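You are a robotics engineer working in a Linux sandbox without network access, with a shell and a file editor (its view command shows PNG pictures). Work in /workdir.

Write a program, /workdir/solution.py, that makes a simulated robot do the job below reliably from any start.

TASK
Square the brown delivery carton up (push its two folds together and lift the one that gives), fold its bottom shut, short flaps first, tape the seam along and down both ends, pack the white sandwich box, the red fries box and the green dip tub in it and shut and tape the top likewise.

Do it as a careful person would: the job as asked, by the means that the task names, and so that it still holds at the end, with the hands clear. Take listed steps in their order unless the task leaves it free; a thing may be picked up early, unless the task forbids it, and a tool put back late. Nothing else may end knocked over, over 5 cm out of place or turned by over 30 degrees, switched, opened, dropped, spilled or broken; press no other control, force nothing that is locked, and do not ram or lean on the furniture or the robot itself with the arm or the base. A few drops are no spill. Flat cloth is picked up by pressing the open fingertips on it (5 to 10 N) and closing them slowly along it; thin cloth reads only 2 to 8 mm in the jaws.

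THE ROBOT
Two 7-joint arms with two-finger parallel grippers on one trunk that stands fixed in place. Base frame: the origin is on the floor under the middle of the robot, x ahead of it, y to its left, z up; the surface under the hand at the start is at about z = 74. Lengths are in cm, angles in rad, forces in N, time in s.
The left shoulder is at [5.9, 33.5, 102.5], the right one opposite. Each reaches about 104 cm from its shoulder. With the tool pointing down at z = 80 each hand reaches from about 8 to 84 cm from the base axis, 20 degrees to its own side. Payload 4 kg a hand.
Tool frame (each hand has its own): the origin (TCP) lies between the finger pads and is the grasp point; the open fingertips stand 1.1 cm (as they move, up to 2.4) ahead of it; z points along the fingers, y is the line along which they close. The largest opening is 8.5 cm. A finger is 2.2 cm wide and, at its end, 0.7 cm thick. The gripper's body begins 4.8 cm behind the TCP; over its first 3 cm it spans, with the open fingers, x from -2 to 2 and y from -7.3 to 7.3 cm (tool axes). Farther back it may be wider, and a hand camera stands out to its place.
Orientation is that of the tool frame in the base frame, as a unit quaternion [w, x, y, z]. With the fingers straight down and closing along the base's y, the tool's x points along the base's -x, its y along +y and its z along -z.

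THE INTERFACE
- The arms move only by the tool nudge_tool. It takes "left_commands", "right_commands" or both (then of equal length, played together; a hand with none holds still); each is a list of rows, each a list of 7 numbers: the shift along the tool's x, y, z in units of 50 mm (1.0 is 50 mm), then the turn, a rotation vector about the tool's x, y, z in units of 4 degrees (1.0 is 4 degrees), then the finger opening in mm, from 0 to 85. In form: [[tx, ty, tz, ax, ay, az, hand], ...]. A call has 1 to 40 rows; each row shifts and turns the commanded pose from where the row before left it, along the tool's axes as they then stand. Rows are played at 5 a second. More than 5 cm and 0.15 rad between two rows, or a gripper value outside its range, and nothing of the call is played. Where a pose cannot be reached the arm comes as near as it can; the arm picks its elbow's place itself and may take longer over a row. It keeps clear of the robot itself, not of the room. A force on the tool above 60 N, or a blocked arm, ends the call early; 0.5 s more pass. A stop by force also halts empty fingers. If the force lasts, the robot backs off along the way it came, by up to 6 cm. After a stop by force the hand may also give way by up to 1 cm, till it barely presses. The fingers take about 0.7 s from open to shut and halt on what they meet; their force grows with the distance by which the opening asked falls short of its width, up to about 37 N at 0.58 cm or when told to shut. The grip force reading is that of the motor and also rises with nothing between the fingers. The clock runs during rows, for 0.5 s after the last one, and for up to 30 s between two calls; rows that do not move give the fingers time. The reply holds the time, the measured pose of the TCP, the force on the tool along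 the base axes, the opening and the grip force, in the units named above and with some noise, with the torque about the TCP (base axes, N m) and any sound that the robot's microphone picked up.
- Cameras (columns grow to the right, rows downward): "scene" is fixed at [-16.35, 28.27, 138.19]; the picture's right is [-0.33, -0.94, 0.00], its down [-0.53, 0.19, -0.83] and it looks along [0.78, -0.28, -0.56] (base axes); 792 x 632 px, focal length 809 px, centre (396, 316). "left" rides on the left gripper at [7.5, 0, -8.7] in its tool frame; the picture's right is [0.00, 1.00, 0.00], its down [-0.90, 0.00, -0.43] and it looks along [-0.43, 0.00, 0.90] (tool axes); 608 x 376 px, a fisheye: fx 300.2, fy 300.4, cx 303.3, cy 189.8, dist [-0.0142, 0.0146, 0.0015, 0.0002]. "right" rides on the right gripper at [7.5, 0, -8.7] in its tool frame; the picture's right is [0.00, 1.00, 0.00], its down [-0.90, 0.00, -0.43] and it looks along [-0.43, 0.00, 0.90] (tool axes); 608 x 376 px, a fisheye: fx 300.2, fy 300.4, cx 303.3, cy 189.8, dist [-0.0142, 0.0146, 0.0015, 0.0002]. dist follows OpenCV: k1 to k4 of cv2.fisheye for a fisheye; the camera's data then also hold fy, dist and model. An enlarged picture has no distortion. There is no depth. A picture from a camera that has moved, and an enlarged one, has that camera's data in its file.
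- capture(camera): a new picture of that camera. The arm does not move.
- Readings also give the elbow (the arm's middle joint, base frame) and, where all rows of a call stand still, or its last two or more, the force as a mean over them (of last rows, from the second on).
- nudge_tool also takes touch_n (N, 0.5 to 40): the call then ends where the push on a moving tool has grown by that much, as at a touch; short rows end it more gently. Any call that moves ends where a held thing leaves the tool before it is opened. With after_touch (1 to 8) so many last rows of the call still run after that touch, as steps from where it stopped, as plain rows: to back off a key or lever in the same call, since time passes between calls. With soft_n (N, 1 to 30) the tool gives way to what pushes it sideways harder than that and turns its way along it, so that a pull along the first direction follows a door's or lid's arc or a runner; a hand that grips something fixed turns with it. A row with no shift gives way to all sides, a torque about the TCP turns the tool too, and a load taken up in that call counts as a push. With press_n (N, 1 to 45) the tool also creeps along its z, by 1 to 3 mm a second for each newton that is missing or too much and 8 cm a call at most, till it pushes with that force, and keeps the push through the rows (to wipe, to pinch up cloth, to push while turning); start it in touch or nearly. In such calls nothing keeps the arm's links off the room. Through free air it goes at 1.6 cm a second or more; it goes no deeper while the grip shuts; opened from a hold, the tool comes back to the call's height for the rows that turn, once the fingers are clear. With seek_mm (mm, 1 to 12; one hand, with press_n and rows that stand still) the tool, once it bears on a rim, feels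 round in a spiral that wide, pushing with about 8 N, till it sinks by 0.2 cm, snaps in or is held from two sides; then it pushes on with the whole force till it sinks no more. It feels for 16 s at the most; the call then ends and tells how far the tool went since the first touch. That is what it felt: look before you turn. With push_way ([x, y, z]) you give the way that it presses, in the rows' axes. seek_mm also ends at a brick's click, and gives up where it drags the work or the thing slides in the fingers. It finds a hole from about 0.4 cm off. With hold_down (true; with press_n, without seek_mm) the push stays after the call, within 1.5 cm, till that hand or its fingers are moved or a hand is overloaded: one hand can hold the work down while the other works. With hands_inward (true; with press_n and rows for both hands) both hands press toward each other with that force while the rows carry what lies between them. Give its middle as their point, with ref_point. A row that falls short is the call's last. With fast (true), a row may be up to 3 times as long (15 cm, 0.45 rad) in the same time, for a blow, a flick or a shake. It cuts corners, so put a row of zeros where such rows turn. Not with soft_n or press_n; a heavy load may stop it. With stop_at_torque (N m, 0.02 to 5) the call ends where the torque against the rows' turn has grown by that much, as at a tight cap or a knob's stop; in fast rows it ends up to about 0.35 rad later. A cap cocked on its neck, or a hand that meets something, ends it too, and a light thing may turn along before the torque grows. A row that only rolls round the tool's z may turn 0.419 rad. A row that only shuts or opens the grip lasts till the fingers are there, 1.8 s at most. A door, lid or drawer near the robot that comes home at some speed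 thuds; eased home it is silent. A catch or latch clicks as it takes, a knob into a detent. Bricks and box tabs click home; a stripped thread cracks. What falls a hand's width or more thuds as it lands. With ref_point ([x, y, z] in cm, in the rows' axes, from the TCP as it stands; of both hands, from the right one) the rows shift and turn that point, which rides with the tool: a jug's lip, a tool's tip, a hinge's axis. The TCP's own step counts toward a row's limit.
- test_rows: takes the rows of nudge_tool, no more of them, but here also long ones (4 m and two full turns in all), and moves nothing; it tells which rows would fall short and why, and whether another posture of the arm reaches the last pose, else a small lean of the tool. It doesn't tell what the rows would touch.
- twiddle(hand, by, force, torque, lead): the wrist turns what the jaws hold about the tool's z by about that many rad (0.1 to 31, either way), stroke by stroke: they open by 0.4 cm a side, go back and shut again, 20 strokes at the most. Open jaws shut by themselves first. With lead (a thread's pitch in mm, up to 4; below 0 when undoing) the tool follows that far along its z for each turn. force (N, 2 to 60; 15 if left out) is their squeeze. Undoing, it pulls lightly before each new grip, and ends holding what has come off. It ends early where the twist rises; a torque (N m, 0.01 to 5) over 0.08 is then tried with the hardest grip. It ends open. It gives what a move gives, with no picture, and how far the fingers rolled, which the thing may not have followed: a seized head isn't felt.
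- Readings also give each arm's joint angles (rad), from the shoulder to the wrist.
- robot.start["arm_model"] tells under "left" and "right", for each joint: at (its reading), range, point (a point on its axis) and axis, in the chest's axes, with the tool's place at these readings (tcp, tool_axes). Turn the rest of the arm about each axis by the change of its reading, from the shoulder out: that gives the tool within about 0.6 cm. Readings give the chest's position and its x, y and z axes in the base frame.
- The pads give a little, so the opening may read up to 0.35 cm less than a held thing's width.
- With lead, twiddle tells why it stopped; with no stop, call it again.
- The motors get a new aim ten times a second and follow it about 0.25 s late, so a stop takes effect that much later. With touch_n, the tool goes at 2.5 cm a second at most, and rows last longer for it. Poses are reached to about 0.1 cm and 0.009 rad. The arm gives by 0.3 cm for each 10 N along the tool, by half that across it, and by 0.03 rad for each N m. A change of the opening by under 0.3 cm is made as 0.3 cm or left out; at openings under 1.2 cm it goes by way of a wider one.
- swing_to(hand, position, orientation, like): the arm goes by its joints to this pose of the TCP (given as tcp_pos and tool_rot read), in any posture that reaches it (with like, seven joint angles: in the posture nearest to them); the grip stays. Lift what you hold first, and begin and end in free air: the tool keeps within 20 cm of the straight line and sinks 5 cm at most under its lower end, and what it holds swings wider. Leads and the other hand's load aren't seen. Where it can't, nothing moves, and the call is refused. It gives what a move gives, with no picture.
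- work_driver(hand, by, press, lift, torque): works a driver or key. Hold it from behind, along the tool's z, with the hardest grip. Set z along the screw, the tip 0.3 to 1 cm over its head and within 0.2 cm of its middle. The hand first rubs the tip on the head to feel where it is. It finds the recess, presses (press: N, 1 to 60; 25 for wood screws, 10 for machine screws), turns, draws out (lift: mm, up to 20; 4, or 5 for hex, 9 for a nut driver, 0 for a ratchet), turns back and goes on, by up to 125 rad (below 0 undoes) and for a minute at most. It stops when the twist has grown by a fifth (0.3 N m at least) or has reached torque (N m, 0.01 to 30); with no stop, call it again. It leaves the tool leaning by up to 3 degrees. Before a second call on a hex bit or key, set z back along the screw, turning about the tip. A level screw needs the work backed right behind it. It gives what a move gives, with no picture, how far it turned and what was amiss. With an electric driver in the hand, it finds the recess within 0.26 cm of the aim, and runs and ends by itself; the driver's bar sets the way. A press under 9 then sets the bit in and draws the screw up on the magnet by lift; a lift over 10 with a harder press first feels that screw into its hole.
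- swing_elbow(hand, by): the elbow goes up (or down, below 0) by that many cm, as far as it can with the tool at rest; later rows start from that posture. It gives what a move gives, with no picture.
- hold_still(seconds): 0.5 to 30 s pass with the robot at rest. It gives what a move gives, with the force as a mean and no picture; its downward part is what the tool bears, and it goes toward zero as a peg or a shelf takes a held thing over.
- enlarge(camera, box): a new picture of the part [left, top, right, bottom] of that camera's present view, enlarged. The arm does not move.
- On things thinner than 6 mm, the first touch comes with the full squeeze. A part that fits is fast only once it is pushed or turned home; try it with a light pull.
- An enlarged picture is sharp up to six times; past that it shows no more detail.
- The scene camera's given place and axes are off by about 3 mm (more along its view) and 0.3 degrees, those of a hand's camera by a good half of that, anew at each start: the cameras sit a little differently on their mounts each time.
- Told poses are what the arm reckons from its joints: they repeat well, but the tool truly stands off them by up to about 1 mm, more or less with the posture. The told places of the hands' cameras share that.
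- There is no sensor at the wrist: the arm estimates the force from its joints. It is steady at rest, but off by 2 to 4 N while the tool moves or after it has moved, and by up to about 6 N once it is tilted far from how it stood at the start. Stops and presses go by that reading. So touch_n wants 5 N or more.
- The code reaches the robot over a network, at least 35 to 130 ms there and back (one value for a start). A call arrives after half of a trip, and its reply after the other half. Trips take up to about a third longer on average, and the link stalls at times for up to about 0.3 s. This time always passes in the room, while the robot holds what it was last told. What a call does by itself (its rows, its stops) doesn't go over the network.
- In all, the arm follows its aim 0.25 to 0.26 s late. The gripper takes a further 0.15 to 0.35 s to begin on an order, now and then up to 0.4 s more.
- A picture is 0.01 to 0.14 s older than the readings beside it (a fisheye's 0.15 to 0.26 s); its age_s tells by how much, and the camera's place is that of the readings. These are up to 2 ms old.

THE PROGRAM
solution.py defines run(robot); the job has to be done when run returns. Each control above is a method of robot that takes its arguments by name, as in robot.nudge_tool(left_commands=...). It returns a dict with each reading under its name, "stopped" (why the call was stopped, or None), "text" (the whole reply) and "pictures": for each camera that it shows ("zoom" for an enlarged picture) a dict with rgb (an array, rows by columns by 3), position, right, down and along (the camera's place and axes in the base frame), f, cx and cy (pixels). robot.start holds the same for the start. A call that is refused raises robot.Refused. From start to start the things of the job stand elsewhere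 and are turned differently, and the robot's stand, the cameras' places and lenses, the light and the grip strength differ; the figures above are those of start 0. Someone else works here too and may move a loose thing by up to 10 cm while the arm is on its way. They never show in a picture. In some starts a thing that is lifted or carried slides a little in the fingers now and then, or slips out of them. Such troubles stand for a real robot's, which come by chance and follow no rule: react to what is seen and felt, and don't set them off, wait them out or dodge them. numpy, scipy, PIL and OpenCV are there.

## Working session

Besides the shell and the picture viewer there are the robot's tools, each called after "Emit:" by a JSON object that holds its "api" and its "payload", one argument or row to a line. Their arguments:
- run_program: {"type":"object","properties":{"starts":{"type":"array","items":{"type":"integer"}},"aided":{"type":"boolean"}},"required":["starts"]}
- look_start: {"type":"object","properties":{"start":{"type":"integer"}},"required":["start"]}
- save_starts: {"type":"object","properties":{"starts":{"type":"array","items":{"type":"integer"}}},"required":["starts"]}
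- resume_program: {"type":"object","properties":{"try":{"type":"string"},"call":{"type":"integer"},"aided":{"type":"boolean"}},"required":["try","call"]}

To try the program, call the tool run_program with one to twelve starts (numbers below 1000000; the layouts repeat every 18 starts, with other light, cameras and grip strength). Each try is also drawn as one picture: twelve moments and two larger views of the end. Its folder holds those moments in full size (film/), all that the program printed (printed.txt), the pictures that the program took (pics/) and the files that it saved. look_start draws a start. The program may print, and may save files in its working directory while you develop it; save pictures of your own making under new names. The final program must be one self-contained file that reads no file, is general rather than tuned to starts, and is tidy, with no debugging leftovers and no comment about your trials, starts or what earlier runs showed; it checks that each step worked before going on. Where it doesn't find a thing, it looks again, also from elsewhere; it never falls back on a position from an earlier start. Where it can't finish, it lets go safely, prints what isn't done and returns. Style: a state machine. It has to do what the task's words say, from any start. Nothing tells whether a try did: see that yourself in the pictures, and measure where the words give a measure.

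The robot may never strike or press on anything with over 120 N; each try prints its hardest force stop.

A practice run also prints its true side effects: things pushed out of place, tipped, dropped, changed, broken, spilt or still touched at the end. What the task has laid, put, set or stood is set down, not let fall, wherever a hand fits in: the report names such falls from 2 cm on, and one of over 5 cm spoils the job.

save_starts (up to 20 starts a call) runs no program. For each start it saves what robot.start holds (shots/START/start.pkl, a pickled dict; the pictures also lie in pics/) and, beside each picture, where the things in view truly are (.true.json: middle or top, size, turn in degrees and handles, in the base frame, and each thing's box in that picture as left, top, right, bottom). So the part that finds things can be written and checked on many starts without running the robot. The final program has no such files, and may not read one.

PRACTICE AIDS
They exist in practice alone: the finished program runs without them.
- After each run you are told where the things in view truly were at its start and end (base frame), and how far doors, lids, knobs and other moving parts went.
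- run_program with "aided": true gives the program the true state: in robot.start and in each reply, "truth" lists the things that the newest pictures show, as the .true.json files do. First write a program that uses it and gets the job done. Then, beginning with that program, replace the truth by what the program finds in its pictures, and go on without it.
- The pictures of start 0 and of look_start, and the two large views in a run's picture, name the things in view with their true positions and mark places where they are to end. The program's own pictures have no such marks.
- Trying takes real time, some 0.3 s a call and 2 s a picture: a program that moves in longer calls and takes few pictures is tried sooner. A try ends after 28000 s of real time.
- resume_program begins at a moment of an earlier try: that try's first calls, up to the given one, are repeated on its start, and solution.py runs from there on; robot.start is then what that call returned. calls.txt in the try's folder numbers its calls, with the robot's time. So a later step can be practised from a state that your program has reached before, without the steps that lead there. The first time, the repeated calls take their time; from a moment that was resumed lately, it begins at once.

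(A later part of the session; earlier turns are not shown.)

```bash
cd /workdir && cat src/40_poses.py
```

```text
# ---------------------------------------------------------------- tool poses, in the carton's axes

def fingertips(axes, point, corner):
    """Shut fingers with one corner or edge of their end at the point."""
    return Pose(point - axes @ vec(1.1 * corner[0], 0.7 * corner[1], 2.3), axes, 0)


def pushing(axes, point, push):
    """Shut fingers with the part of their end that leads a push at the point."""
    return fingertips(axes, point, np.clip(8 * push @ axes, -1, 1))


def at_fold(side, x, z, lean, tilt=25):
    """A fingertip's corner against the left (-1) or right (1) end of the carton as it is squared."""
    return fingertips(rot(X, tilt) @ rot(Y, side * lean) @ aimed(-Z, Y), vec(x, 0, z), (-1, -side))


def fold_posture(flat):
    """Lean and tilt with which the right hand reaches the flat's right fold."""
    postures = [(10, 25), (10, 35), (10, 45), (6, 45), (2, 45), (-3, 45), (-3, 52)]
    return next((p for p in postures if stretch('right', flat @ at_fold(1, 31, 4, *p)) < REACH - 1), postures[-1])


def at_folds(angle, lean, tilt, gap=0.0):
    """Left and right fingertip at the folds of the lying carton, whose walls stand at an angle of up to 90."""
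    c, s = cos_sin(angle)
    push = np.interp(angle, [FLAT, 15, 30, 50, 90], [0.6, 1.2, 0.9, 0.3, 0])
    return (at_fold(-1, -11.8 - gap, np.interp(angle, [FLAT, 40, 90], [0.42, 0.45, 0.9]), np.interp(angle, [FLAT, 15, 40, 90], [12, 14, 16, 32])),
            at_fold(1, 12 + 17 * c - push + 1.3 * gap, 0.32 + 17 * s, np.interp(angle, [15, 90], [lean, 16]), tilt))


def at_walls(angle, tilt, up):
    """The same for angles from 90 on: the left one is low on its wall, the right one so far up on its own."""
    c, s = cos_sin(angle)
    return (at_fold(-1, -12 + 4 * c - 0.4 * s, 0.4 + 4 * s + 0.4 * c, np.interp(angle, [90, 135], [45, 70])),
            at_fold(1, 12 + up * c + 0.4 * s, 0.4 + up * s - 0.4 * c, 16, tilt))


def least_tilt(box, pose, reach=REACH - 3):
    """The least tilt toward the robot with which the right arm reaches a pose."""
    return next((tilt for tilt in range(25, 60, 5) if stretch('right', box @ pose(tilt)) < reach), 60)


def wall_tilt(box):
    return least_tilt(box, lambda tilt: at_walls(90, tilt, 17)[1].moved(X), REACH)


def leaning(box):
    """The right fingertip's way down beside the lying carton and on with its wall, as far as that leans."""
    way = [at_walls(angle, wall_tilt(box), 15.8)[1] for angle in range(90, 131, 10)]
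    return [way[0].moved(vec(1.5, 0, 3)), way[0].moved(1.5 * X), *way]


def turner(middle, roll, gap):
    """Both left fingertips on the left wall, the hand rolled toward the robot about the carton's length."""
    c, s = cos_sin(55)
    inward = rot(X, roll) @ -Z
    axes = aimed(c * X + s * inward, -X)
    return Pose(middle - (HALF_LENGTH + gap) * X - axes @ vec(-1.1, 0, 1.87), axes, 60)


def pivot(middle, tilt, gap):
    """One right fingertip's corner on the right wall, for the carton to turn about."""
    axes = rot(X, tilt) @ rot(Y, 28) @ aimed(-Z, X) @ rot(Z, 12)
    return pushing(axes, middle + (HALF_LENGTH + gap) * X, -X)


def overreach(box):
    """How far the lying carton has to go to the left for the right hand to take it."""
    return next((back for back in range(12) if stretch('right', box @ pivot(vec(-back, 0, 12), 60, 4)) < REACH), 12)


def at_short_flap(side, deck, angle):
    """Shut fingers behind a short flap that is folded in by the angle."""
    c, s = cos_sin(angle)
    along, push = vec(-side * s, 0, c), vec(-side * c, 0, -s)
    lean, tilt = np.interp(angle, [0, 60, 130], [12, 18, 12]), np.interp(angle, [0, 90], [28, 17])
    axes = rot(X, tilt) @ rot(Y, side * lean) @ aimed(-Z, X)
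    return pushing(axes, vec(side * 12.15, 1.2, deck - 0.6) + 6.3 * along - 0.2 * push, push)


def on_short_flaps(deck, height):
    """Open fingers with a tip over each short flap, beside the far wall."""
    axes = rot(X, 12) @ aimed(-Z, Y)
    return Pose(vec(0, 5.7, deck + height) - 1.1 * axes[:, 2], axes, 85)


def at_long_flap(side, deck, angle, grip, back=0.0):
    """Fingers astride the left end of the near (-1) or far (1) long flap, folded in by the angle."""
    c, s = cos_sin(angle)
    along = vec(0, -side * s, c)
    place = vec(-11.8 - back, side * 8.7, deck - 0.2) + 6.6 * along
    return Pose(place, aimed(X - 0.27 * along, along), grip)


def on_long_flaps(deck, height, grip=80):
    """Open fingers with a tip over each long flap."""
    axes = rot(Y, -40) @ aimed(-Z, X)
    return Pose(vec(-5.5, 0, deck + height) - axes @ vec(-1.1, 0, 1.3), axes, grip)


def beside_seam(deck, height):
    """Shut fingers on the far flap, out of the tape gun's way."""
    axes = rot(Z, -32) @ rot(Y, -47) @ aimed(-Z, X)
    return pushing(axes, vec(-6.5, 6.2, deck + height), -Z)


def holding(deck):
    """The left hand's way while the tape is laid, in short."""
    return [on_long_flaps(deck, 12), on_long_flaps(deck, 0), beside_seam(deck, 0)]


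def watching(hand, deck):
    """A camera on the carton from beyond the hand's end of it."""
    if hand == 'left':
        return Pose(vec(-23, -2, deck + 7), aimed(vec(1, 0.1, -0.4), Z), 85)
    return Pose(vec(18, -5, deck + 12), rot(X, 25) @ rot(Y, 20) @ aimed(-Z, X), 85)


def overlooking(hand, point):
    """In the base's axes: a camera high over the point."""
    return within_reach(hand, Pose(vec(point[0] - 6, point[1], TABLE + 36), rot(Y, -30) @ aimed(-Z, X), 85))


def parked(hand):
    """In the base's axes: a hand out of the other's way."""
    return Pose(vec(34, -50 * SIDE[hand], TABLE + 36), rot(Y, -15) @ aimed(-Z, X))


def taping(x, z, lean):
    """The gun over the seam with its roller at the place, the handle leaning leftward by the angle."""
    axes = rot(Y, -lean) @ np.column_stack([-Z, X, -Y])
    return Pose(vec(x, 0, z) - axes @ ROLLER, axes)


def gun_grip(skew=0.0):
    """The tool on the handle, in the gun's axes."""
    return Pose(GUN_GRIP, rot(Z, skew) @ aimed(X - Z, -X))


def upending(lying, upright, room):
    """The tool's way from the lying gun to the upright one: a low half roll, made where there is room for it."""
    balls = placed(thing_balls(GUN), gun_grip().inverse())

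    def low(pose):
        height = (pose @ gun_grip().inverse()).point([ROLLER, 0 * X])[:, 2].min() - TABLE
        return within_reach('right', pose.moved((7 - height) * Z), LADEN)

    def way(detour):
        half = Pose((lying.p + upright.p) / 2 + detour, upright.R @ rot(Z, 90))
        return [low(a.toward(b, share)) for a, b in ((lying, half), (half, upright)) for share in (0.25, 0.5, 0.75, 1)][:-1]

    def cost(detour):
        swept = np.vstack([placed(balls, pose) for pose in way(detour)])
        return np.sum(excess(2.5 + swept[:, 3] - room(swept[:, :3])) ** 2) + 0.1 * detour @ detour

    return [lying, *way(min((vec(x, y, 0) for x, y in product(range(-12, 13, 3), repeat=2)), key=cost)), upright]


def gun_skew(gun):
    """The least skew of the fingers on the handle with which the right arm reaches it."""
    return min(range(-39, 40, 3), key=lambda skew: abs(skew) + 20 * excess(stretch('right', gun @ gun_grip(skew)) - REACH - 1))


def gun_rest(home):
    """The place nearest to the gun's own at which the right arm can lay it down."""
    def cost(place):
        distance, angle = place.gap(home)
        return distance ** 2 + (angle / 6) ** 2 + 30 * excess(stretch('right', place @ gun_grip()) - REACH - 0.5)

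    middle = vec(-3.65, -0.9, 0)
    return min((home @ Pose(middle + vec(x, y, 0) - rot(Z, turn) @ middle, rot(Z, turn))
                for x, y, turn in product(range(-4, 5), range(-4, 5), range(-24, 25, 3)) if x * x + y * y <= 16), key=cost)


def face_down(gun):
    return gun.R[2, 2] < -0.5


def on_edge(gun):
    return abs(gun.R[2, 2]) < 0.5


def spun(gun, angle, lever=0 * X):
    """The lying gun after a push on a point of it has turned it by the angle."""
    centre = gun.point(-0.2 * lever)
    return Pose(centre + rot(Z, angle) @ (gun.p - centre), rot(Z, angle) @ gun.R)


def overturning(gun):
    """The tool's way from the handle's end of a gun on its face: up about the nose, half round, and down again."""
    end = Pose.on_table(*gun.point(GUN_END)[:2], gun.yaw)
    axes = rot(Y, -35) @ aimed(-Z, X)
    arc = [end @ Pose(vec(27 - 27 * c, 0, 2.4 + 27 * s), axes) for c, s in map(cos_sin, range(0, 67, 11))]
    top = within_reach('right', arc[-1])
    drawn = top.p - arc[-1].p
    up = [pose.moved(share * drawn) for pose, share in zip(arc, np.linspace(0, 1, len(arc)))]
    down = [pose.moved(drawn + share * (0.7 * Z - 3 * end.R[:, 0])) for pose, share in zip(arc[::-1], np.linspace(0, 1, len(arc)))]
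    return up + [top @ Pose(0 * X, rot(Z, 90))], [pose @ Pose(0 * X, rot(Z, 180)) for pose in down]


def hindrance(hand, tools, width, room, spare=0):
    """How far poses of a hand lie out of its reach, or it and its forearm in other things."""
    reach = np.array([stretch(hand, tool) for tool in tools])
    balls = np.vstack([part for tool in tools for part in (placed(hand_balls(width), tool), forearm_balls(hand, tool))])
    return excess(spare + np.max([*(reach - REACH - 2), *(FOLDED - reach), *(balls[:, 3] - room(balls[:, :3]))]))


def poke(point, most, bias=0 * X):
    """Shut right fingers with their tip at the point, leaning toward the shoulder as far as the arm's reach needs."""
    outward = unit(unit((point - SHOULDER['right']) * vec(1, 1, 0)) + bias)
    tools = [fingertips(aimed(s * outward - c * Z, outward), point, (0, 0)) for c, s in map(cos_sin, range(10, most + 1, 5))]
    return next((tool for tool in tools if stretch('right', tool) < REACH - 3), tools[-1])


def toppling(gun, room, edge):
    """The fingertip's way that tips a gun on edge over, onto its back unless the table ends there; or None."""
    push = gun.R[:, 2] * (-1 if edge.local(gun.p - 14 * gun.R[:, 2])[1] > 4 else 1)
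    way = [poke(gun.p + 3.5 * Z + gap * push, 50, 0.5 * push) for gap in (-6.5, -3, 0, 3.5)]
    return None if hindrance('right', way, 0, room, -1) else way


def turning(gun, turn, room):
    """The fingertip's way that pushes the lying gun round by its roller or by its handle; or None."""
    side = np.sign(turn)
    for lever in (ROLLER, GUN_END + 1.5 * X):
        places = [spun(gun, angle, lever) for angle in np.linspace(-side * 230 / np.linalg.norm(lever), turn, 8)]
        way = [poke(place.point(lever) - 2.3 * side * np.cross(Z, place.R @ unit(lever)) - 0.4 * Z, 35) for place in places]
        if not hindrance('right', way, 0, room, 1.5):
            return way
    return None


def taking(gun, room, spare=0):
    """How far the right hand is from getting hold of the gun as it lies or stands."""
    tools = sum(overturning(gun), []) if face_down(gun) else [gun @ gun_grip(gun_skew(gun))]
    return hindrance('right', tools, 5.5, room, spare)


def gun_turn(gun, room, edge):
    """The first push of the least turn after which the right hand can take the lying gun: 0 if it needs none, None if none will do."""
    if not taking(gun, room):
        return 0
    for size, side in product(range(15, 211, 15) if edge.local(gun.p)[1] > 10 else (), (-1, 1)):
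        starts, push = np.linspace(0, side * size, 1 + size // 70, endpoint=False, retstep=True)
        swept = np.vstack([placed(thing_balls(GUN), spun(gun, side * angle)) for angle in range(15, size + 1, 15)])
        if (not taking(spun(gun, side * size), room, 4) and np.all(room(swept[:, :3]) > swept[:, 3] - 1)
                and all(turning(spun(gun, start), push, room) for start in starts)):
            return push
    return None


def sliding(hand, top, shift, room):
    """A fingertip's way down onto a thing's top and on by a shift, as upright as reach and room allow; or None."""
    bearing = heading(top - SHOULDER[hand])
    for pitch, aside in sorted(product(range(10, 61, 10), range(-90, 91, 30)), key=lambda lean: lean[0] + 0.3 * abs(lean[1])):
        tip = pushing(rot(Z, bearing + aside) @ rot(Y, -pitch) @ aimed(-Z, X), top, -Z)
        way = [tip.moved(5 * Z), tip, tip.moved(shift / 2), tip.moved(shift)]
        if not hindrance(hand, way, 0, room, 0.5):
            return way
    return None


@lru_cache(None)
def food_grip(name, pitch, roll=0.0, skew=0.0, along=0.0):
    """The tool on a piece of food, in its axes: origin under its middle, x along its length."""
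    return Pose(vec(along, 0, SIZE[name][2] - 0.8), rot(Z, skew) @ rot(X, roll) @ rot(Y, -pitch) @ aimed(-Z, X))


def over(tool, height):
    """The tool raised in the plane between its fingers."""
    return tool.moved(height * unit(Z - tool.R[2, 1] * tool.R[:, 1]))


def key_poses(turns):
    """The poses that stretch the arms most while the carton stands with one of its ends up."""
    deck, middle = MIDDLE[turns] + 5.3, vec(0, 0, MIDDLE[turns])
    poses = [('left', turner(middle, -30, 3)), ('left', at_short_flap(-1, deck, 130)),
             ('left', at_long_flap(1, deck, 0, 0)), ('left', at_long_flap(-1, deck, 0, 0, 7)),
             ('left', on_long_flaps(deck, 8)), ('left', beside_seam(deck, 3)),
             ('right', pivot(middle, 35, 3)), ('right', at_short_flap(1, deck, -20)),
             ('right', on_short_flaps(deck, 8))]
    poses += [('right', taping(x, deck + z, lean) @ gun_grip()) for x, z, lean in ((16, -2, -32), (-14, -6, 58))]
    if turns == UPRIGHT:
        poses.append(('right', Pose(vec(4, -1, deck + 10), rot(X, 8) @ aimed(-Z, Y))))
    return poses


class Bench:
    """The free part of the table, and the choice of places on it."""

    SPOTS = [vec(-23.5, y, 0) for y in (-3, 1, 5, 9)]   # beside the carton, for handing food on

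    def __init__(self, flat, edge, gun, food):
        self.flat, self.edge, self.gun = flat, edge, gun
        points = np.array([place.p for place in food.values()])
        row = np.linalg.svd(points[:, :2] - points[:, :2].mean(0))[2][0]
        self.board = Pose.on_table(*points[:, :2].mean(0), heading(row))

    def room(self, points):
        """Clearance from the table's edge, from the board, from the leaflet and from the hand on the gun."""
        return np.minimum.reduce([self.edge.local(points)[..., 1], self.off_board(points), 18.5 - self.flat.local(points)[..., 1],
                                  outside(self.gun.local(points) - GUN_GRIP, 25, 14)])

    def off_board(self, points):
        return outside(self.board.local(points), 14.3, 9.3)

    def leaflet(self, points):
        """Distance of points from the space behind the flat, where the leaflet leans."""
        x, y, z = self.flat.local(points).T
        behind = np.minimum(y - 18.5, self.edge.local(points)[:, 1] - 40)
        return np.maximum.reduce([0.55 * z - 0.83 * behind, z - 27, np.abs(x - 9) - 24])

    def squaring_shift(self, flat, food):
        """How far the flat has to go to the right for the left hand to keep off the board and the food."""
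        things = [(self.board, (28.6, 18.6, BOARD)), *((place, SIZE[name]) for name, place in food.items())]
        balls = placed(hand_balls(0), at_walls(135, 0, 0)[0])
        for shift in range(17):
            points = [(place.local(flat.point(balls[:, :3] + shift * X)), size) for place, size in things]
            gaps = [np.hypot(excess(outside(p, length / 2, width / 2)), excess(p[:, 2] - height)) for p, (length, width, height) in points]
            if np.all(gaps > balls[:, 3] - 0.8):
                break
        return shift

    def work_place(self, turns, food, with_spot=False):
        """Where the carton stands best for both arms."""
        x, y, yaw = (a.ravel() for a in np.meshgrid(np.arange(40., 80), np.arange(-40., 15), np.arange(-110., -20, 3)))
        c, s = cos_sin(yaw)

        def at(p):
            return np.stack([x + c * p[0] - s * p[1], y + s * p[0] + c * p[1], np.full_like(x, TABLE + p[2])], -1)

        def tightest(middle, half_x, half_y):
            ring = [middle + vec(i * half_x, j * half_y, 0) for i, j in product((-1, 0, 1), repeat=2) if i or j]
            return np.min([self.room(at(point)) for point in ring], 0)

        cost = 0.002 * (yaw + 65) ** 2 + 3 * excess(3.5 - tightest(0 * X, HALF_LENGTH, HALF_WIDTH)) ** 2
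        for hand, pose in key_poses(turns):
            own, other = (np.linalg.norm(at(pose.wrist) - SHOULDER[h], axis=1)
                          for h in (HANDS if hand == 'left' else HANDS[::-1]))
            cost += 0.1 * excess(own - 62) ** 2 + 2 * excess(own - 68) ** 2
            cost += 0.3 * excess(34 - own) ** 2 + 0.3 * excess(28 - other) ** 2
        deck = MIDDLE[turns] + 5.3
        left, right = (at(pose.wrist) - SHOULDER['left'] for pose in (beside_seam(deck, 0), taping(-14, deck - 5, 58) @ gun_grip()))
        cost += 0.15 * excess(12 - np.cross(right, left)[:, 2] / np.hypot(*left.T[:2])) ** 2
        for place in food.values():
            dx, dy = place.p[0] - x, place.p[1] - y
            distance = outside(np.stack([c * dx + s * dy, c * dy - s * dx], -1), HALF_LENGTH, HALF_WIDTH)
            cost += excess(14 - distance) ** 2
        if with_spot:
            cost += 2 * excess(2.5 - np.max([tightest(spot, 2.8, 6.8) for spot in self.SPOTS], 0)) ** 2
        best = cost.argmin()
        return Pose.on_table(x[best], y[best], yaw[best])

    def spot(self, box):
        """The freest place beside the carton for a piece of food, its length across the carton."""
        ring = np.array([vec(2.8 * i, 6.8 * j, 0) for i, j in product((-1, 0, 1), repeat=2)])
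        best = max(self.SPOTS, key=lambda spot: min(self.room(box.point(spot + ring)).min(), 4) - 0.02 * abs(spot[1]))
        return box @ Pose(best, rot(Z, 90))


def crowded(flat, food):
    """Whether food stands where the left hand's knuckle goes as the flat is squared."""
    knuckle = flat.point(vec(-19.5, -2.5, 0))
    return any(outside(place.local(knuckle), SIZE[name][0] / 2, SIZE[name][1] / 2) < 2 for name, place in food.items())


def berths(name, held, packed):
    """In the carton's axes: where a piece of food is lowered and let go, beside the others or else on top."""
    axes = rot(Z, 0 if name == TUB else 90)
    tool = Pose(0 * X, axes) @ held
    knuckles, camera = tool.point([vec(0, y, z) for y in (-7.1, 7.1) for z in (-4, -9)])[:, 0], tool.point(vec(9.8, 0, -8.4))[1]

    def berth(x, y=0.0):
        return Pose(vec(np.clip(x, -11.5 - knuckles.min(), 11.5 - knuckles.max()), min(y, 7.75 - camera), FLOOR), axes)

    for lowered, final in STOWAGE[name]:
        under = [place for other, place in packed.items()
                 if abs(place.p[0] - berth(lowered).p[0]) < np.abs(place.R[0]) @ SIZE[other] / 2 + 3.0]
        if not under:
            return berth(lowered), berth(final)
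    return [berth(under[0].p[0], np.clip(under[0].p[1], -1, 1))] * 2


def awkwardness(hand, tool, box):
    """What a tool pose costs in reach, in roll of the wrist and in nearness to the carton."""
    body = np.array([vec(9.8, 0, -8.4), vec(-5.4, 0, -10), vec(0, 7.4, -5), vec(0, -7.4, -5), vec(-4.5, 0, -18)])
    reach = stretch(hand, tool.moved(2 * Z))
    spin = abs(wrap(tool.yaw - heading(tool.wrist - SHOULDER[hand])))
    beyond = excess(reach - REACH - 2 * (hand == 'left')) + excess(FOLDED - reach) + excess(spin - 145)
    if beyond:
        return 1000 + beyond
    crowding = excess(2.5 - outside(box.local(tool.point(body)), HALF_LENGTH, HALF_WIDTH).min())
    return 0.03 * spin + 8 * crowding + excess(reach - 66) ** 2 / 2 + excess(36 - reach)


FINGERS = np.vstack([np.linspace(vec(x, side * a, b), vec(x, side * c, d), 5) for x, side in product((-1.3, 1.3), (-1, 1))
                     for a, b, c, d in ((4.6, 1.3, 4.9, -2), (4.9, -2, 7.3, -3.6), (7.4, -4.2, 7.5, -8.5))])


def jostling(tool, food):
    """How deep the backs of the open fingers would reach into pieces of food."""
    depths = [0.0]
    for name, place in food.items():
        (length, width, height), points = SIZE[name], place.local(tool.point(FINGERS))
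        depths.append(np.minimum(-outside(points, length / 2, width / 2), height - points[:, 2]).max() + 0.3)
    return max(depths)


def choose_grip(hand, name, food, box, room, packing=False):
    """The most upright grip that is free, as the food's place (turned to suit) and the tool on it; or None.

    For packing there are only those grips with which the hand fits into the carton."""
    if name == TUB:
        grips = [(pitch, 0, 0, 0) for pitch in ([36] if packing else [15, 25, 36, 45, 55])]
    elif packing:
        play = 7.2 - SIZE[name][0] / 2
        grips = [(pitch, roll, 0, min(0.18 * pitch - 2.2 + play, 0)) for pitch, roll in product(range(0, 16, 5), range(-8, 9, 4))]
    else:
        grips = product(range(0, 51, 10), range(-24, 25, 3), (0, -8, 8), (0, -2.5, -4.5))
    options, others = [], {other: place for other, place in food.items() if other != name}
    stands = [food[name] @ Pose(0 * X, rot(Z, turn)) for turn in range(0, 360, 15 if name == TUB else 180)]
    for turned, (pitch, roll, skew, along) in product(stands, grips):
        grip = food_grip(name, pitch, roll, skew, along)
        cost = 0.3 * abs(pitch - 5) + abs(roll) + 0.6 * abs(skew) + 2 * abs(along) + awkwardness(hand, turned @ grip, box)
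        if cost < 1000 and (depth := jostling(turned @ grip, others)) < 0.2:
            options.append((cost + 100 * depth, turned, grip))
    return next(((turned, grip) for _, turned, grip in sorted(options, key=lambda option: option[0])
                 if not hindrance(hand, [turned @ grip, over(turned @ grip, 8)], 7.8, room)), None)
```

```bash
cd /workdir && sed -n 1,400p src/50_job.py
```

```text
# --------------------------------------------------------------------------------------------- job

class Roller:
    """The tape gun's roller on one face of the carton. A spot is its x, the gun's lean and its height over the top."""

    def __init__(self, job, spot, push):
        self.job, self.spot, self.push = job, spot, push
        self.unloaded = job.arms.force('right')
        self.land()

    def load(self):
        return (self.unloaded - self.job.arms.force('right')) @ self.job.box.R @ self.push

    def overloaded(self):
        return self.load() > 14 or self.job.arms.width('right') > HANDLE + 0.12

    def land(self):
        """Go on toward the card till tape is heard to come off, or the roller bears on it."""
        for _ in range(14):
            self.job.lead(step=0.5, hold=2, right=self.job.roller(self.spot))
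            if self.load() > 8 or self.overloaded():
                return
            self.spot = self.spot + 0.25 * self.push
            if 'rip' in self.job.arms.heard:
                return
        raise Trouble('the roller does not meet the carton')

    def roll(self, *strokes):
        """Roll on by strokes, pressing just so hard that tape comes off in each."""
        for stroke in strokes:
            self.job.lead(step=0.6, hold=2, right=self.job.roller(self.spot, self.spot + stroke))
            self.spot = self.spot + stroke
            if self.overloaded():
                self.spot = self.spot - 0.2 * self.push
            elif 'rip' not in self.job.arms.heard:
                self.spot = self.spot + 0.25 * self.push
                self.land()

    def lift(self, *offsets, to):
        """Leave the face and go round the corner."""
        self.job.lead(step=0.7, turn=5, hold=2, right=self.job.roller(*(self.spot + offset for offset in offsets), to))


class Job:
    """The state machine. Each state does one step, checks it and returns the next state."""

    ATTEMPTS, STEPS = 5, 100     # at the most: of one step, and in all
    COURSE = [(23, -10, -TAIL), (13, -32, -TAIL), (11, 8, 1), (-12, 28, 1), (-13, 58, -TAIL)]     # of the roller, in short

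    def __init__(self, robot):
        self.robot = robot
        self.arms = Arms(robot, self.clearance)
        self.eyes = Eyes(robot, self.arms)
        self.box, self.shape = None, Shape(LYING, shear=FLAT)
        self.bench = self.work = self.gun = self.gun_home = None
        self.food, self.packed = {}, {}     # places outside the carton and in it
        self.rolled, self.taped = False, set()
        self.setbacks = Counter()

    def run(self, state):
        for step in count():
            if not state:
                return
            if step == self.STEPS:
                state = self.give_up
            try:
                state = state()
            except (Trouble, self.robot.Refused) as trouble:
                print(f'{state.__name__}: {trouble}')
                state = self.recover(state, trouble)

    def recover(self, state, trouble):
        """Get clear of everything; then try the step again, or give up."""
        step = state.__name__, self.shape.turns, len(self.food)
        self.setbacks[step] += 1
        if isinstance(trouble, Slip) and trouble.thing == GUN:
            self.gun = Pose.on_table(*trouble.place.p[:2], self.gun.yaw, GUN_HEIGHT)
        elif isinstance(trouble, Slip):
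            self.food[trouble.thing] = Pose.on_table(*trouble.place.p[:2], trouble.place.yaw)
        try:
            self.back_off()
        except (Trouble, self.robot.Refused) as more:
            print(f'back_off: {more}')
        if state == self.give_up:
            return None
        if self.setbacks[step] >= self.ATTEMPTS:
            return self.give_up
        if state in (self.fetch_gun, self.tape, self.return_gun, self.lift_gun, self.push_gun, self.slide_gun, self.overturn_gun):
            return self.return_gun if self.arms.carrying['right'] else self.locate_gun
        if state in (self.check_square, self.draw_in, self.turn) and self.shape.turns == LYING:
            return self.square if state == self.check_square else self.check_square
        if state == self.inspect:
            return self.inspect if self.rolled else self.fetch_gun
        if state in (self.pack, self.put_in, self.pass_on, self.slide_food):
            return self.pack if any(self.arms.carrying.values()) else self.locate_food
        return state

    # ------------------------------------------------------------------------------------- helpers

    @property
    def deck(self):
        return MIDDLE[self.shape.turns] + 5.3

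    def room(self, points):
        """How far points are from the carton and from the leaflet."""
        corners = np.vstack(carton_model(self.shape)['brown'])
        beyond = np.abs(self.box.local(points) - (corners.max(0) + corners.min(0)) / 2) - np.ptp(corners, axis=0) / 2
        carton = np.linalg.norm(excess(beyond), axis=1) + np.minimum(beyond.max(1), 0)
        return np.minimum(carton, self.bench.leaflet(points))

    def clearance(self, points):
        """The same, and from what lies low on the table, hangs high over it or stands at its far side."""
        height = points[:, 2] - TABLE
        near = np.minimum(self.room(points), 58 - self.bench.edge.local(points)[:, 1]) if self.bench else height - 27
        return np.minimum.reduce([near, height - 5, 78 - height])

    def lead(self, **order):
        """Arms.move with the ways given in the carton's axes."""
        for hand in set(HANDS) & set(order):
            order[hand] = [self.box @ pose for pose in listed(order[hand])]
        return self.arms.move(**order)

    def rise(self, *hands, height):
        """Lift hands that are lower to that height over the table."""
        aims = {hand: self.arms.aim[hand] for hand in hands if self.arms.aim[hand].p[2] < TABLE + height}
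        if aims:
            self.arms.move(**{hand: [within_reach(hand, aim.moved(share * (TABLE + height - aim.p[2]) * Z), REACH - 1)
                                     for share in (0.5, 1)] for hand, aim in aims.items()})

    def back_off(self):
        arms = self.arms
        arms.settle(*HANDS)
        if self.gun_upright():
            self.rise('right', height=self.deck + 23)
            self.lead(right=self.roller((20, 0, 5)))
        for hand in HANDS:
            if not arms.carrying[hand] and arms.aim[hand].p[2] < TABLE + self.deck + 13:
                arms.set_fingers(hand, min(85, 10 * arms.width(hand) + 10))
                arms.shift(step=1, **{hand: -2.5 * arms.aim[hand].R[:, 2] + Z})
        self.rise(*(hand for hand in HANDS if arms.carrying[hand] != GUN), height=self.deck + 14)

    def close_in(self, name, place, find, ways, near=2.0):
        """Go to the start of the ways that suit a thing's place and look, till it is seen in that place."""
        for attempt in range(6):
            hovering = {hand: [within_reach(hand, way[0], REACH), *way[1:]] for hand, way in ways(place).items()}
            self.arms.travel(**hovering)
            seen = find(place)
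            if seen and place.gap(seen)[0] < near and place.gap(seen)[1] < 4 * near:
                return seen
            place = seen or self.look_around(name, place, find, list(hovering))
            if name == CARTON:
                self.box = place
        raise Trouble(f'the {name} does not stay in one place')

    def look_around(self, name, place, find, hands):
        """Look for a thing again from higher up and from other sides."""
        for offset in (vec(-8, 0, 0), vec(-4, 9, 0), vec(-4, -9, 0), vec(18, 6, 0), vec(14, -18, 0)):
            self.arms.travel(**{hand: overlooking(hand, place.p + offset - 16 * SIDE[hand] * (len(hands) - 1) * Y) for hand in hands})
            seen = find(place)
            if seen:
                return seen
        raise Trouble(f'the {name} is not to be seen')

    def slide(self, name, place, hands, handy):
        """Slide a thing by a fingertip on its top, the shortest free way to a place that is handy."""
        balls = placed(thing_balls(name), place)
        height, behind, press = (2.6, 2.7, 0.35) if name == GUN else (SIZE[name][2], 1, 0.15)     # behind the knob on the gun's hub

        def gap(shift):
            points = balls[:, :3] + shift
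            gaps = [self.room(points), np.abs(self.bench.off_board(points)),
                    *(outside(other.local(points), SIZE[n][0] / 2, SIZE[n][1] / 2) for n, other in self.food.items() if n != name)]
            if name != GUN:
                gaps.append(outside(self.gun.local(points) + 4 * X, 15, 7))
            return min(np.min(gaps - balls[:, 3]), self.bench.edge.local(place.p + shift)[1] - 8)

        for length, angle in product((3, 6, 10, 15, 21), range(0, 360, 20)):
            shift = length * rot(Z, angle) @ X
            if min(gap(share * shift) for share in np.linspace(0.1, 1, 7)) > min(gap(0 * X), 0) - 0.2:
                top = place.p + height * Z - behind * unit(shift)
                ways = {hand: way for hand in hands if (way := sliding(hand, top, shift, self.room))}
                if ways and handy(place.moved(shift - unit(shift))):
                    break
        else:
            raise Trouble(f'the {name} lies where no hand gets at it')
        arms, hand = self.arms, min(ways, key=lambda hand: ways[hand][0].R[2, 2])
        self.stand_by(hand)
        arms.travel(**{hand: ways[hand]})
        if not arms.move(step=0.3, touch=6, **{hand: ways[hand][1].moved(-2 * Z)}):
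            raise Trouble(f'the fingertip misses the {name}')
        pressed = arms.aim[hand].moved(-press * Z)
        arms.move(step=0.6, hold=1, **{hand: [pressed, pressed.moved(shift), pressed.moved(shift + 3 * Z)]})
        self.rise(hand, height=18)
        return place.moved(shift)

    def stand_by(self, hand):
        """Take the other hand out of this one's way."""
        if hand == 'right':
            self.arms.travel(left=parked('left'))
        else:
            self.arms.travel(right=within_reach('right', self.box @ watching('right', self.deck)))

    def find_carton(self, near=2.0, **ways):
        """Go to the start of ways given in the carton's axes and see where it stands."""
        self.box = self.close_in(CARTON, self.box, lambda guess: self.eyes.carton(guess, self.shape),
                                 lambda box: {hand: [box @ pose for pose in listed(way)] for hand, way in ways.items()}, near)

    def watch(self):
        """Turn both hands' cameras on the carton."""
        self.arms.travel(**{hand: within_reach(hand, self.box @ watching(hand, self.deck)) for hand in HANDS})

    def looks_like(self, *shapes):
        """Take on the likeliest of the shapes and tell if it is the first."""
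        self.shape, self.box = self.eyes.likeliest(self.box, shapes)
        return self.shape == shapes[0]

    # ------------------------------------------------------------------------- finding and squaring

    def survey(self):
        found = self.eyes.survey()
        for places in ([(55, 22), (72, -40)], [(62, 10), (60, -52)], [(45, 34), (62, -18)], None):
            missing = [name for name in (CARTON, GUN, *SIZE) if name not in found]
            if not missing:
                break
            if places is None:
                raise Trouble('not found: ' + ', '.join(missing))
            self.arms.travel(**{hand: overlooking(hand, place) for hand, place in zip(HANDS, places)})
            found = {**found, **self.eyes.survey()}
        self.box, self.gun = found.pop(CARTON), found.pop(GUN)
        self.food = {name: found[name] for name in SIZE}
        self.bench = Bench(self.box, self.eyes.table_edge(self.box), self.gun, self.food)
        return self.square

    def make_room(self):
        """Slide the flat to the right, for the left hand to fit in between it and the food."""
        tip = at_fold(-1, -10, 2.5, 12)
        self.find_carton(left=[tip.moved(8 * Z), tip])
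        before = self.box
        self.lead(step=1.5, left=tip)
        self.lead(step=0.2, touch=7, left=tip.moved(-2.4 * Z))
        self.arms.shift(step=0.5, left=3.5 * before.R[:, 0])
        self.find_carton(near=5, left=tip.moved(vec(2, 0, 8)))
        if before.local(self.box.p)[0] < 1:
            raise Trouble('the flat does not slide')
        return self.square

    def square(self):
        """Push the folds together, lift the right one, and work the creases till the walls stay square."""
        arms = self.arms
        self.looks_like(*(Shape(LYING, shear) for shear in (FLAT, 15, 30, 45, 60, 75, 90)))
        start = self.shape.shear
        if crowded(self.box, self.food):
            return self.make_room

        def slid(flat, angle):
            """The carton's place at an angle of its walls: it slides away from the food as they rise."""
            return flat.moved(np.interp(angle, [max(start, 25), 120], [0, self.bench.squaring_shift(flat, self.food)]) * flat.R[:, 0])

        def hands(flat, angles, gap=0.0, height=0.0):
            (lean, low), high = fold_posture(flat), wall_tilt(slid(flat, 135))
            ways = {'left': [], 'right': []}
            for angle in angles:
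                tips = (at_folds(angle, lean, np.interp(angle, [30, 90], [low, high]), gap) if angle <= 90 else
                        at_walls(angle, high, np.interp(angle, [90, 105, 135], [17, 16.6, 15.8])))
                for hand, tip in zip(HANDS, tips):
                    ways[hand].append(slid(flat, angle) @ tip.moved(height * Z))
            return ways

        def ahead(flat):
            hovers, ways = hands(flat, [start], 1.5, 10), hands(flat, [start, 90, 135])
            return {hand: hovers[hand] + ways[hand] for hand in HANDS}

        flat = self.box = self.close_in(CARTON, self.box, lambda guess: self.eyes.carton(guess, self.shape), ahead)
        arms.move(step=2, **hands(flat, [start], 1.5, 2.5))
        arms.move(step=1.2, hold=1, **hands(flat, [start], 1.5))
        arms.move(step=0.3, **hands(flat, [start]))
        for angles in ((15, 20), (25, 30), (35, 40), (45, 50), range(55, 91, 5), (91, 95, 100, 105), (110, 115, 120), (125, 130, 135)):
            if angles[-1] > start:
                arms.move(step=0.7, **hands(flat, [angle for angle in angles if angle > start]))
                self.box = slid(flat, angles[-1])
                if arms.squeeze(flat) > 32:
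                    raise Trouble('the folds do not give')
        self.shape = Shape(LYING)
        arms.wait(10)
        self.lead(step=1, right=leaning(slid(flat, 135))[::-1])
        return self.check_square

    def check_square(self):
        self.watch()
        if not self.looks_like(*(Shape(LYING, shear) for shear in (90, 60, 30, FLAT))):
            raise Trouble('the carton does not stay square')
        self.work = self.bench.work_place(BOTTOM_UP, self.food)
        return self.draw_in if overreach(self.box) else self.turn

    def draw_in(self):
        """Lean the carton to the end of its hinges and push it to the left, into the right hand's reach."""
        way, goal = leaning(self.box), self.box.moved(-(overreach(self.box) + 3.5) * self.box.R[:, 0])
        self.arms.travel(left=within_reach('left', goal @ watching('left', self.deck)), right=[self.box @ pose for pose in way])
        self.lead(step=1, right=way)
        self.box = goal
        self.lead(step=0.8, right=way[::-1])
        return self.check_square

    # ------------------------------------------------------------------------------------- turning

    def turn(self):
        """Give the carton a quarter turn away from the robot, on its way to the work place."""
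        before, after = self.shape, Shape(self.shape.turns + 1)
        self.carry(self.box.toward(self.work, 0.5) if before.turns == BOTTOM_UP else self.work, 90)
        if before.turns == LYING:
            self.looks_like(after, before)
        else:
            self.looks_like(after)
            self.shape = max(after, before, key=lambda shape: self.eyes.tails(self.box, shape.turns))
        if self.shape != after:
            raise Trouble('the carton has not turned')
        return {BOTTOM_UP: self.fold_short, ON_ITS_SIDE: self.turn, UPRIGHT: self.pack}[self.shape.turns]

    def carry(self, goal, angle):
        """Take the carton between both hands and set it down at the goal, turned by 0 or 90 degrees."""
        turns = self.shape.turns
        heights = MIDDLE[turns], MIDDLE[turns + angle // 90]
        offset = {ON_ITS_SIDE: -2 * Y, UPRIGHT: 2 * Z}.get(turns, 0 * Z)

        def hands(box, *stages):
            """Both ways through stages of share of the way, lift and gap."""
            tilts = [least_tilt(place, lambda tilt: pivot((height + 4) * Z, tilt, 3)) for place, height in zip((box, goal), heights)]
            ways = {'left': [], 'right': []}
            for share, lift, gap in stages:
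                c, s = cos_sin(share * angle)
                middle = (heights[0] * c + heights[1] * s + lift) * Z + rot(X, -share * angle) @ offset
                place = box.toward(goal, share)
                ways['left'].append(place @ turner(middle, 15 + angle * (0.5 - share), gap))
                ways['right'].append(place @ pivot(middle, tilts[0] + share * (tilts[1] - tilts[0]), gap))
            return ways

        def go(*stages, **order):
            self.arms.move(**hands(self.box, *stages), **order)

        aloft = [(share, 1.2 if angle else 2, -0.5) for share in np.linspace(0, 1, 13)]
        self.box = self.close_in(CARTON, self.box, lambda guess: self.eyes.carton(guess, self.shape),
                                 lambda box: hands(box, (0, 4, 5), *aloft[::3], (1, 4, 5)))
        go((0, 0, 2), step=2)
        go((0, 0, -0.5), step=0.4, hold=3)
        if self.arms.spread(self.box) < 0.2:
            go((0, 0, 4), step=1)
            raise Trouble('the hands do not feel the carton')
        go(*aloft, step=1, turn=4)
        go((1, 0.1, -0.5), step=0.3, hold=2)
        go((1, 0.1, 1), step=0.4)
        go((1, 0.1, 4), (1, 4, 5), step=2, hold=1)
        self.box = goal

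    def put_right(self):
        """Carry the carton back to the work place if it has left it. Tells whether it had."""
        distance, angle = self.box.gap(self.work)
        if distance > 4 or angle > 12:
            self.carry(self.work, 0)
            return True
        return False

    # ------------------------------------------------------------------------------------- folding

    def fold_short(self):
        """Press both short flaps in past level, so that they stay nearly flat."""
        deck, deepest = self.deck, 130 if self.shape.turns == BOTTOM_UP else 120

        def flaps(angles, shift=0 * X):
            return {hand: [at_short_flap(SIDE[hand], deck, angle).moved(shift * vec(SIDE[hand], 1, 1)) for angle in angles]
                    for hand in HANDS}

        hovers = flaps([-20], vec(2, 0, 5))
        self.find_carton(**{hand: hovers[hand] + way for hand, way in flaps([0, 60, deepest]).items()})
        if self.put_right():
            return self.fold_short
        self.lead(step=2, **flaps([-20]))
        self.lead(step=1, **flaps(range(-10, deepest + 1, 10)))
        self.arms.wait(10)
        self.lead(step=1.2, **flaps(range(deepest - 10, 49, -10)))
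        self.lead(step=2, **{hand: way + hovers[hand] for hand, way in flaps([20], 2 * Z).items()})
        self.watch()
        if not self.looks_like(self.shape._replace(short=77), self.shape._replace(short=20)):
            raise Trouble('the short flaps do not stay down')
        return self.fold_long

    def fold_long(self):
        """Crease the next long flap over the short ones, which the right hand holds down for the first."""
        arms, deck = self.arms, self.deck
        side, name = (-1, 'near') if self.shape.near < 30 else (1, 'far')
        rest = getattr(self.shape, name)

        def flap(angles, grip=0, back=0.0):
            return [at_long_flap(side, deck, angle, grip, back) for angle in angles]

        holder = [on_short_flaps(deck, height) for height in (12, 3, -1.5)] if side < 0 else watching('right', deck)
        self.find_carton(left=flap([rest], 40, 7) + flap([rest, 75]), right=holder)
        if self.put_right():
            return self.fold_long
        self.lead(step=2, left=flap([rest], 40, 7) + flap([rest], 40))
        arms.set_fingers('left', 0)
```

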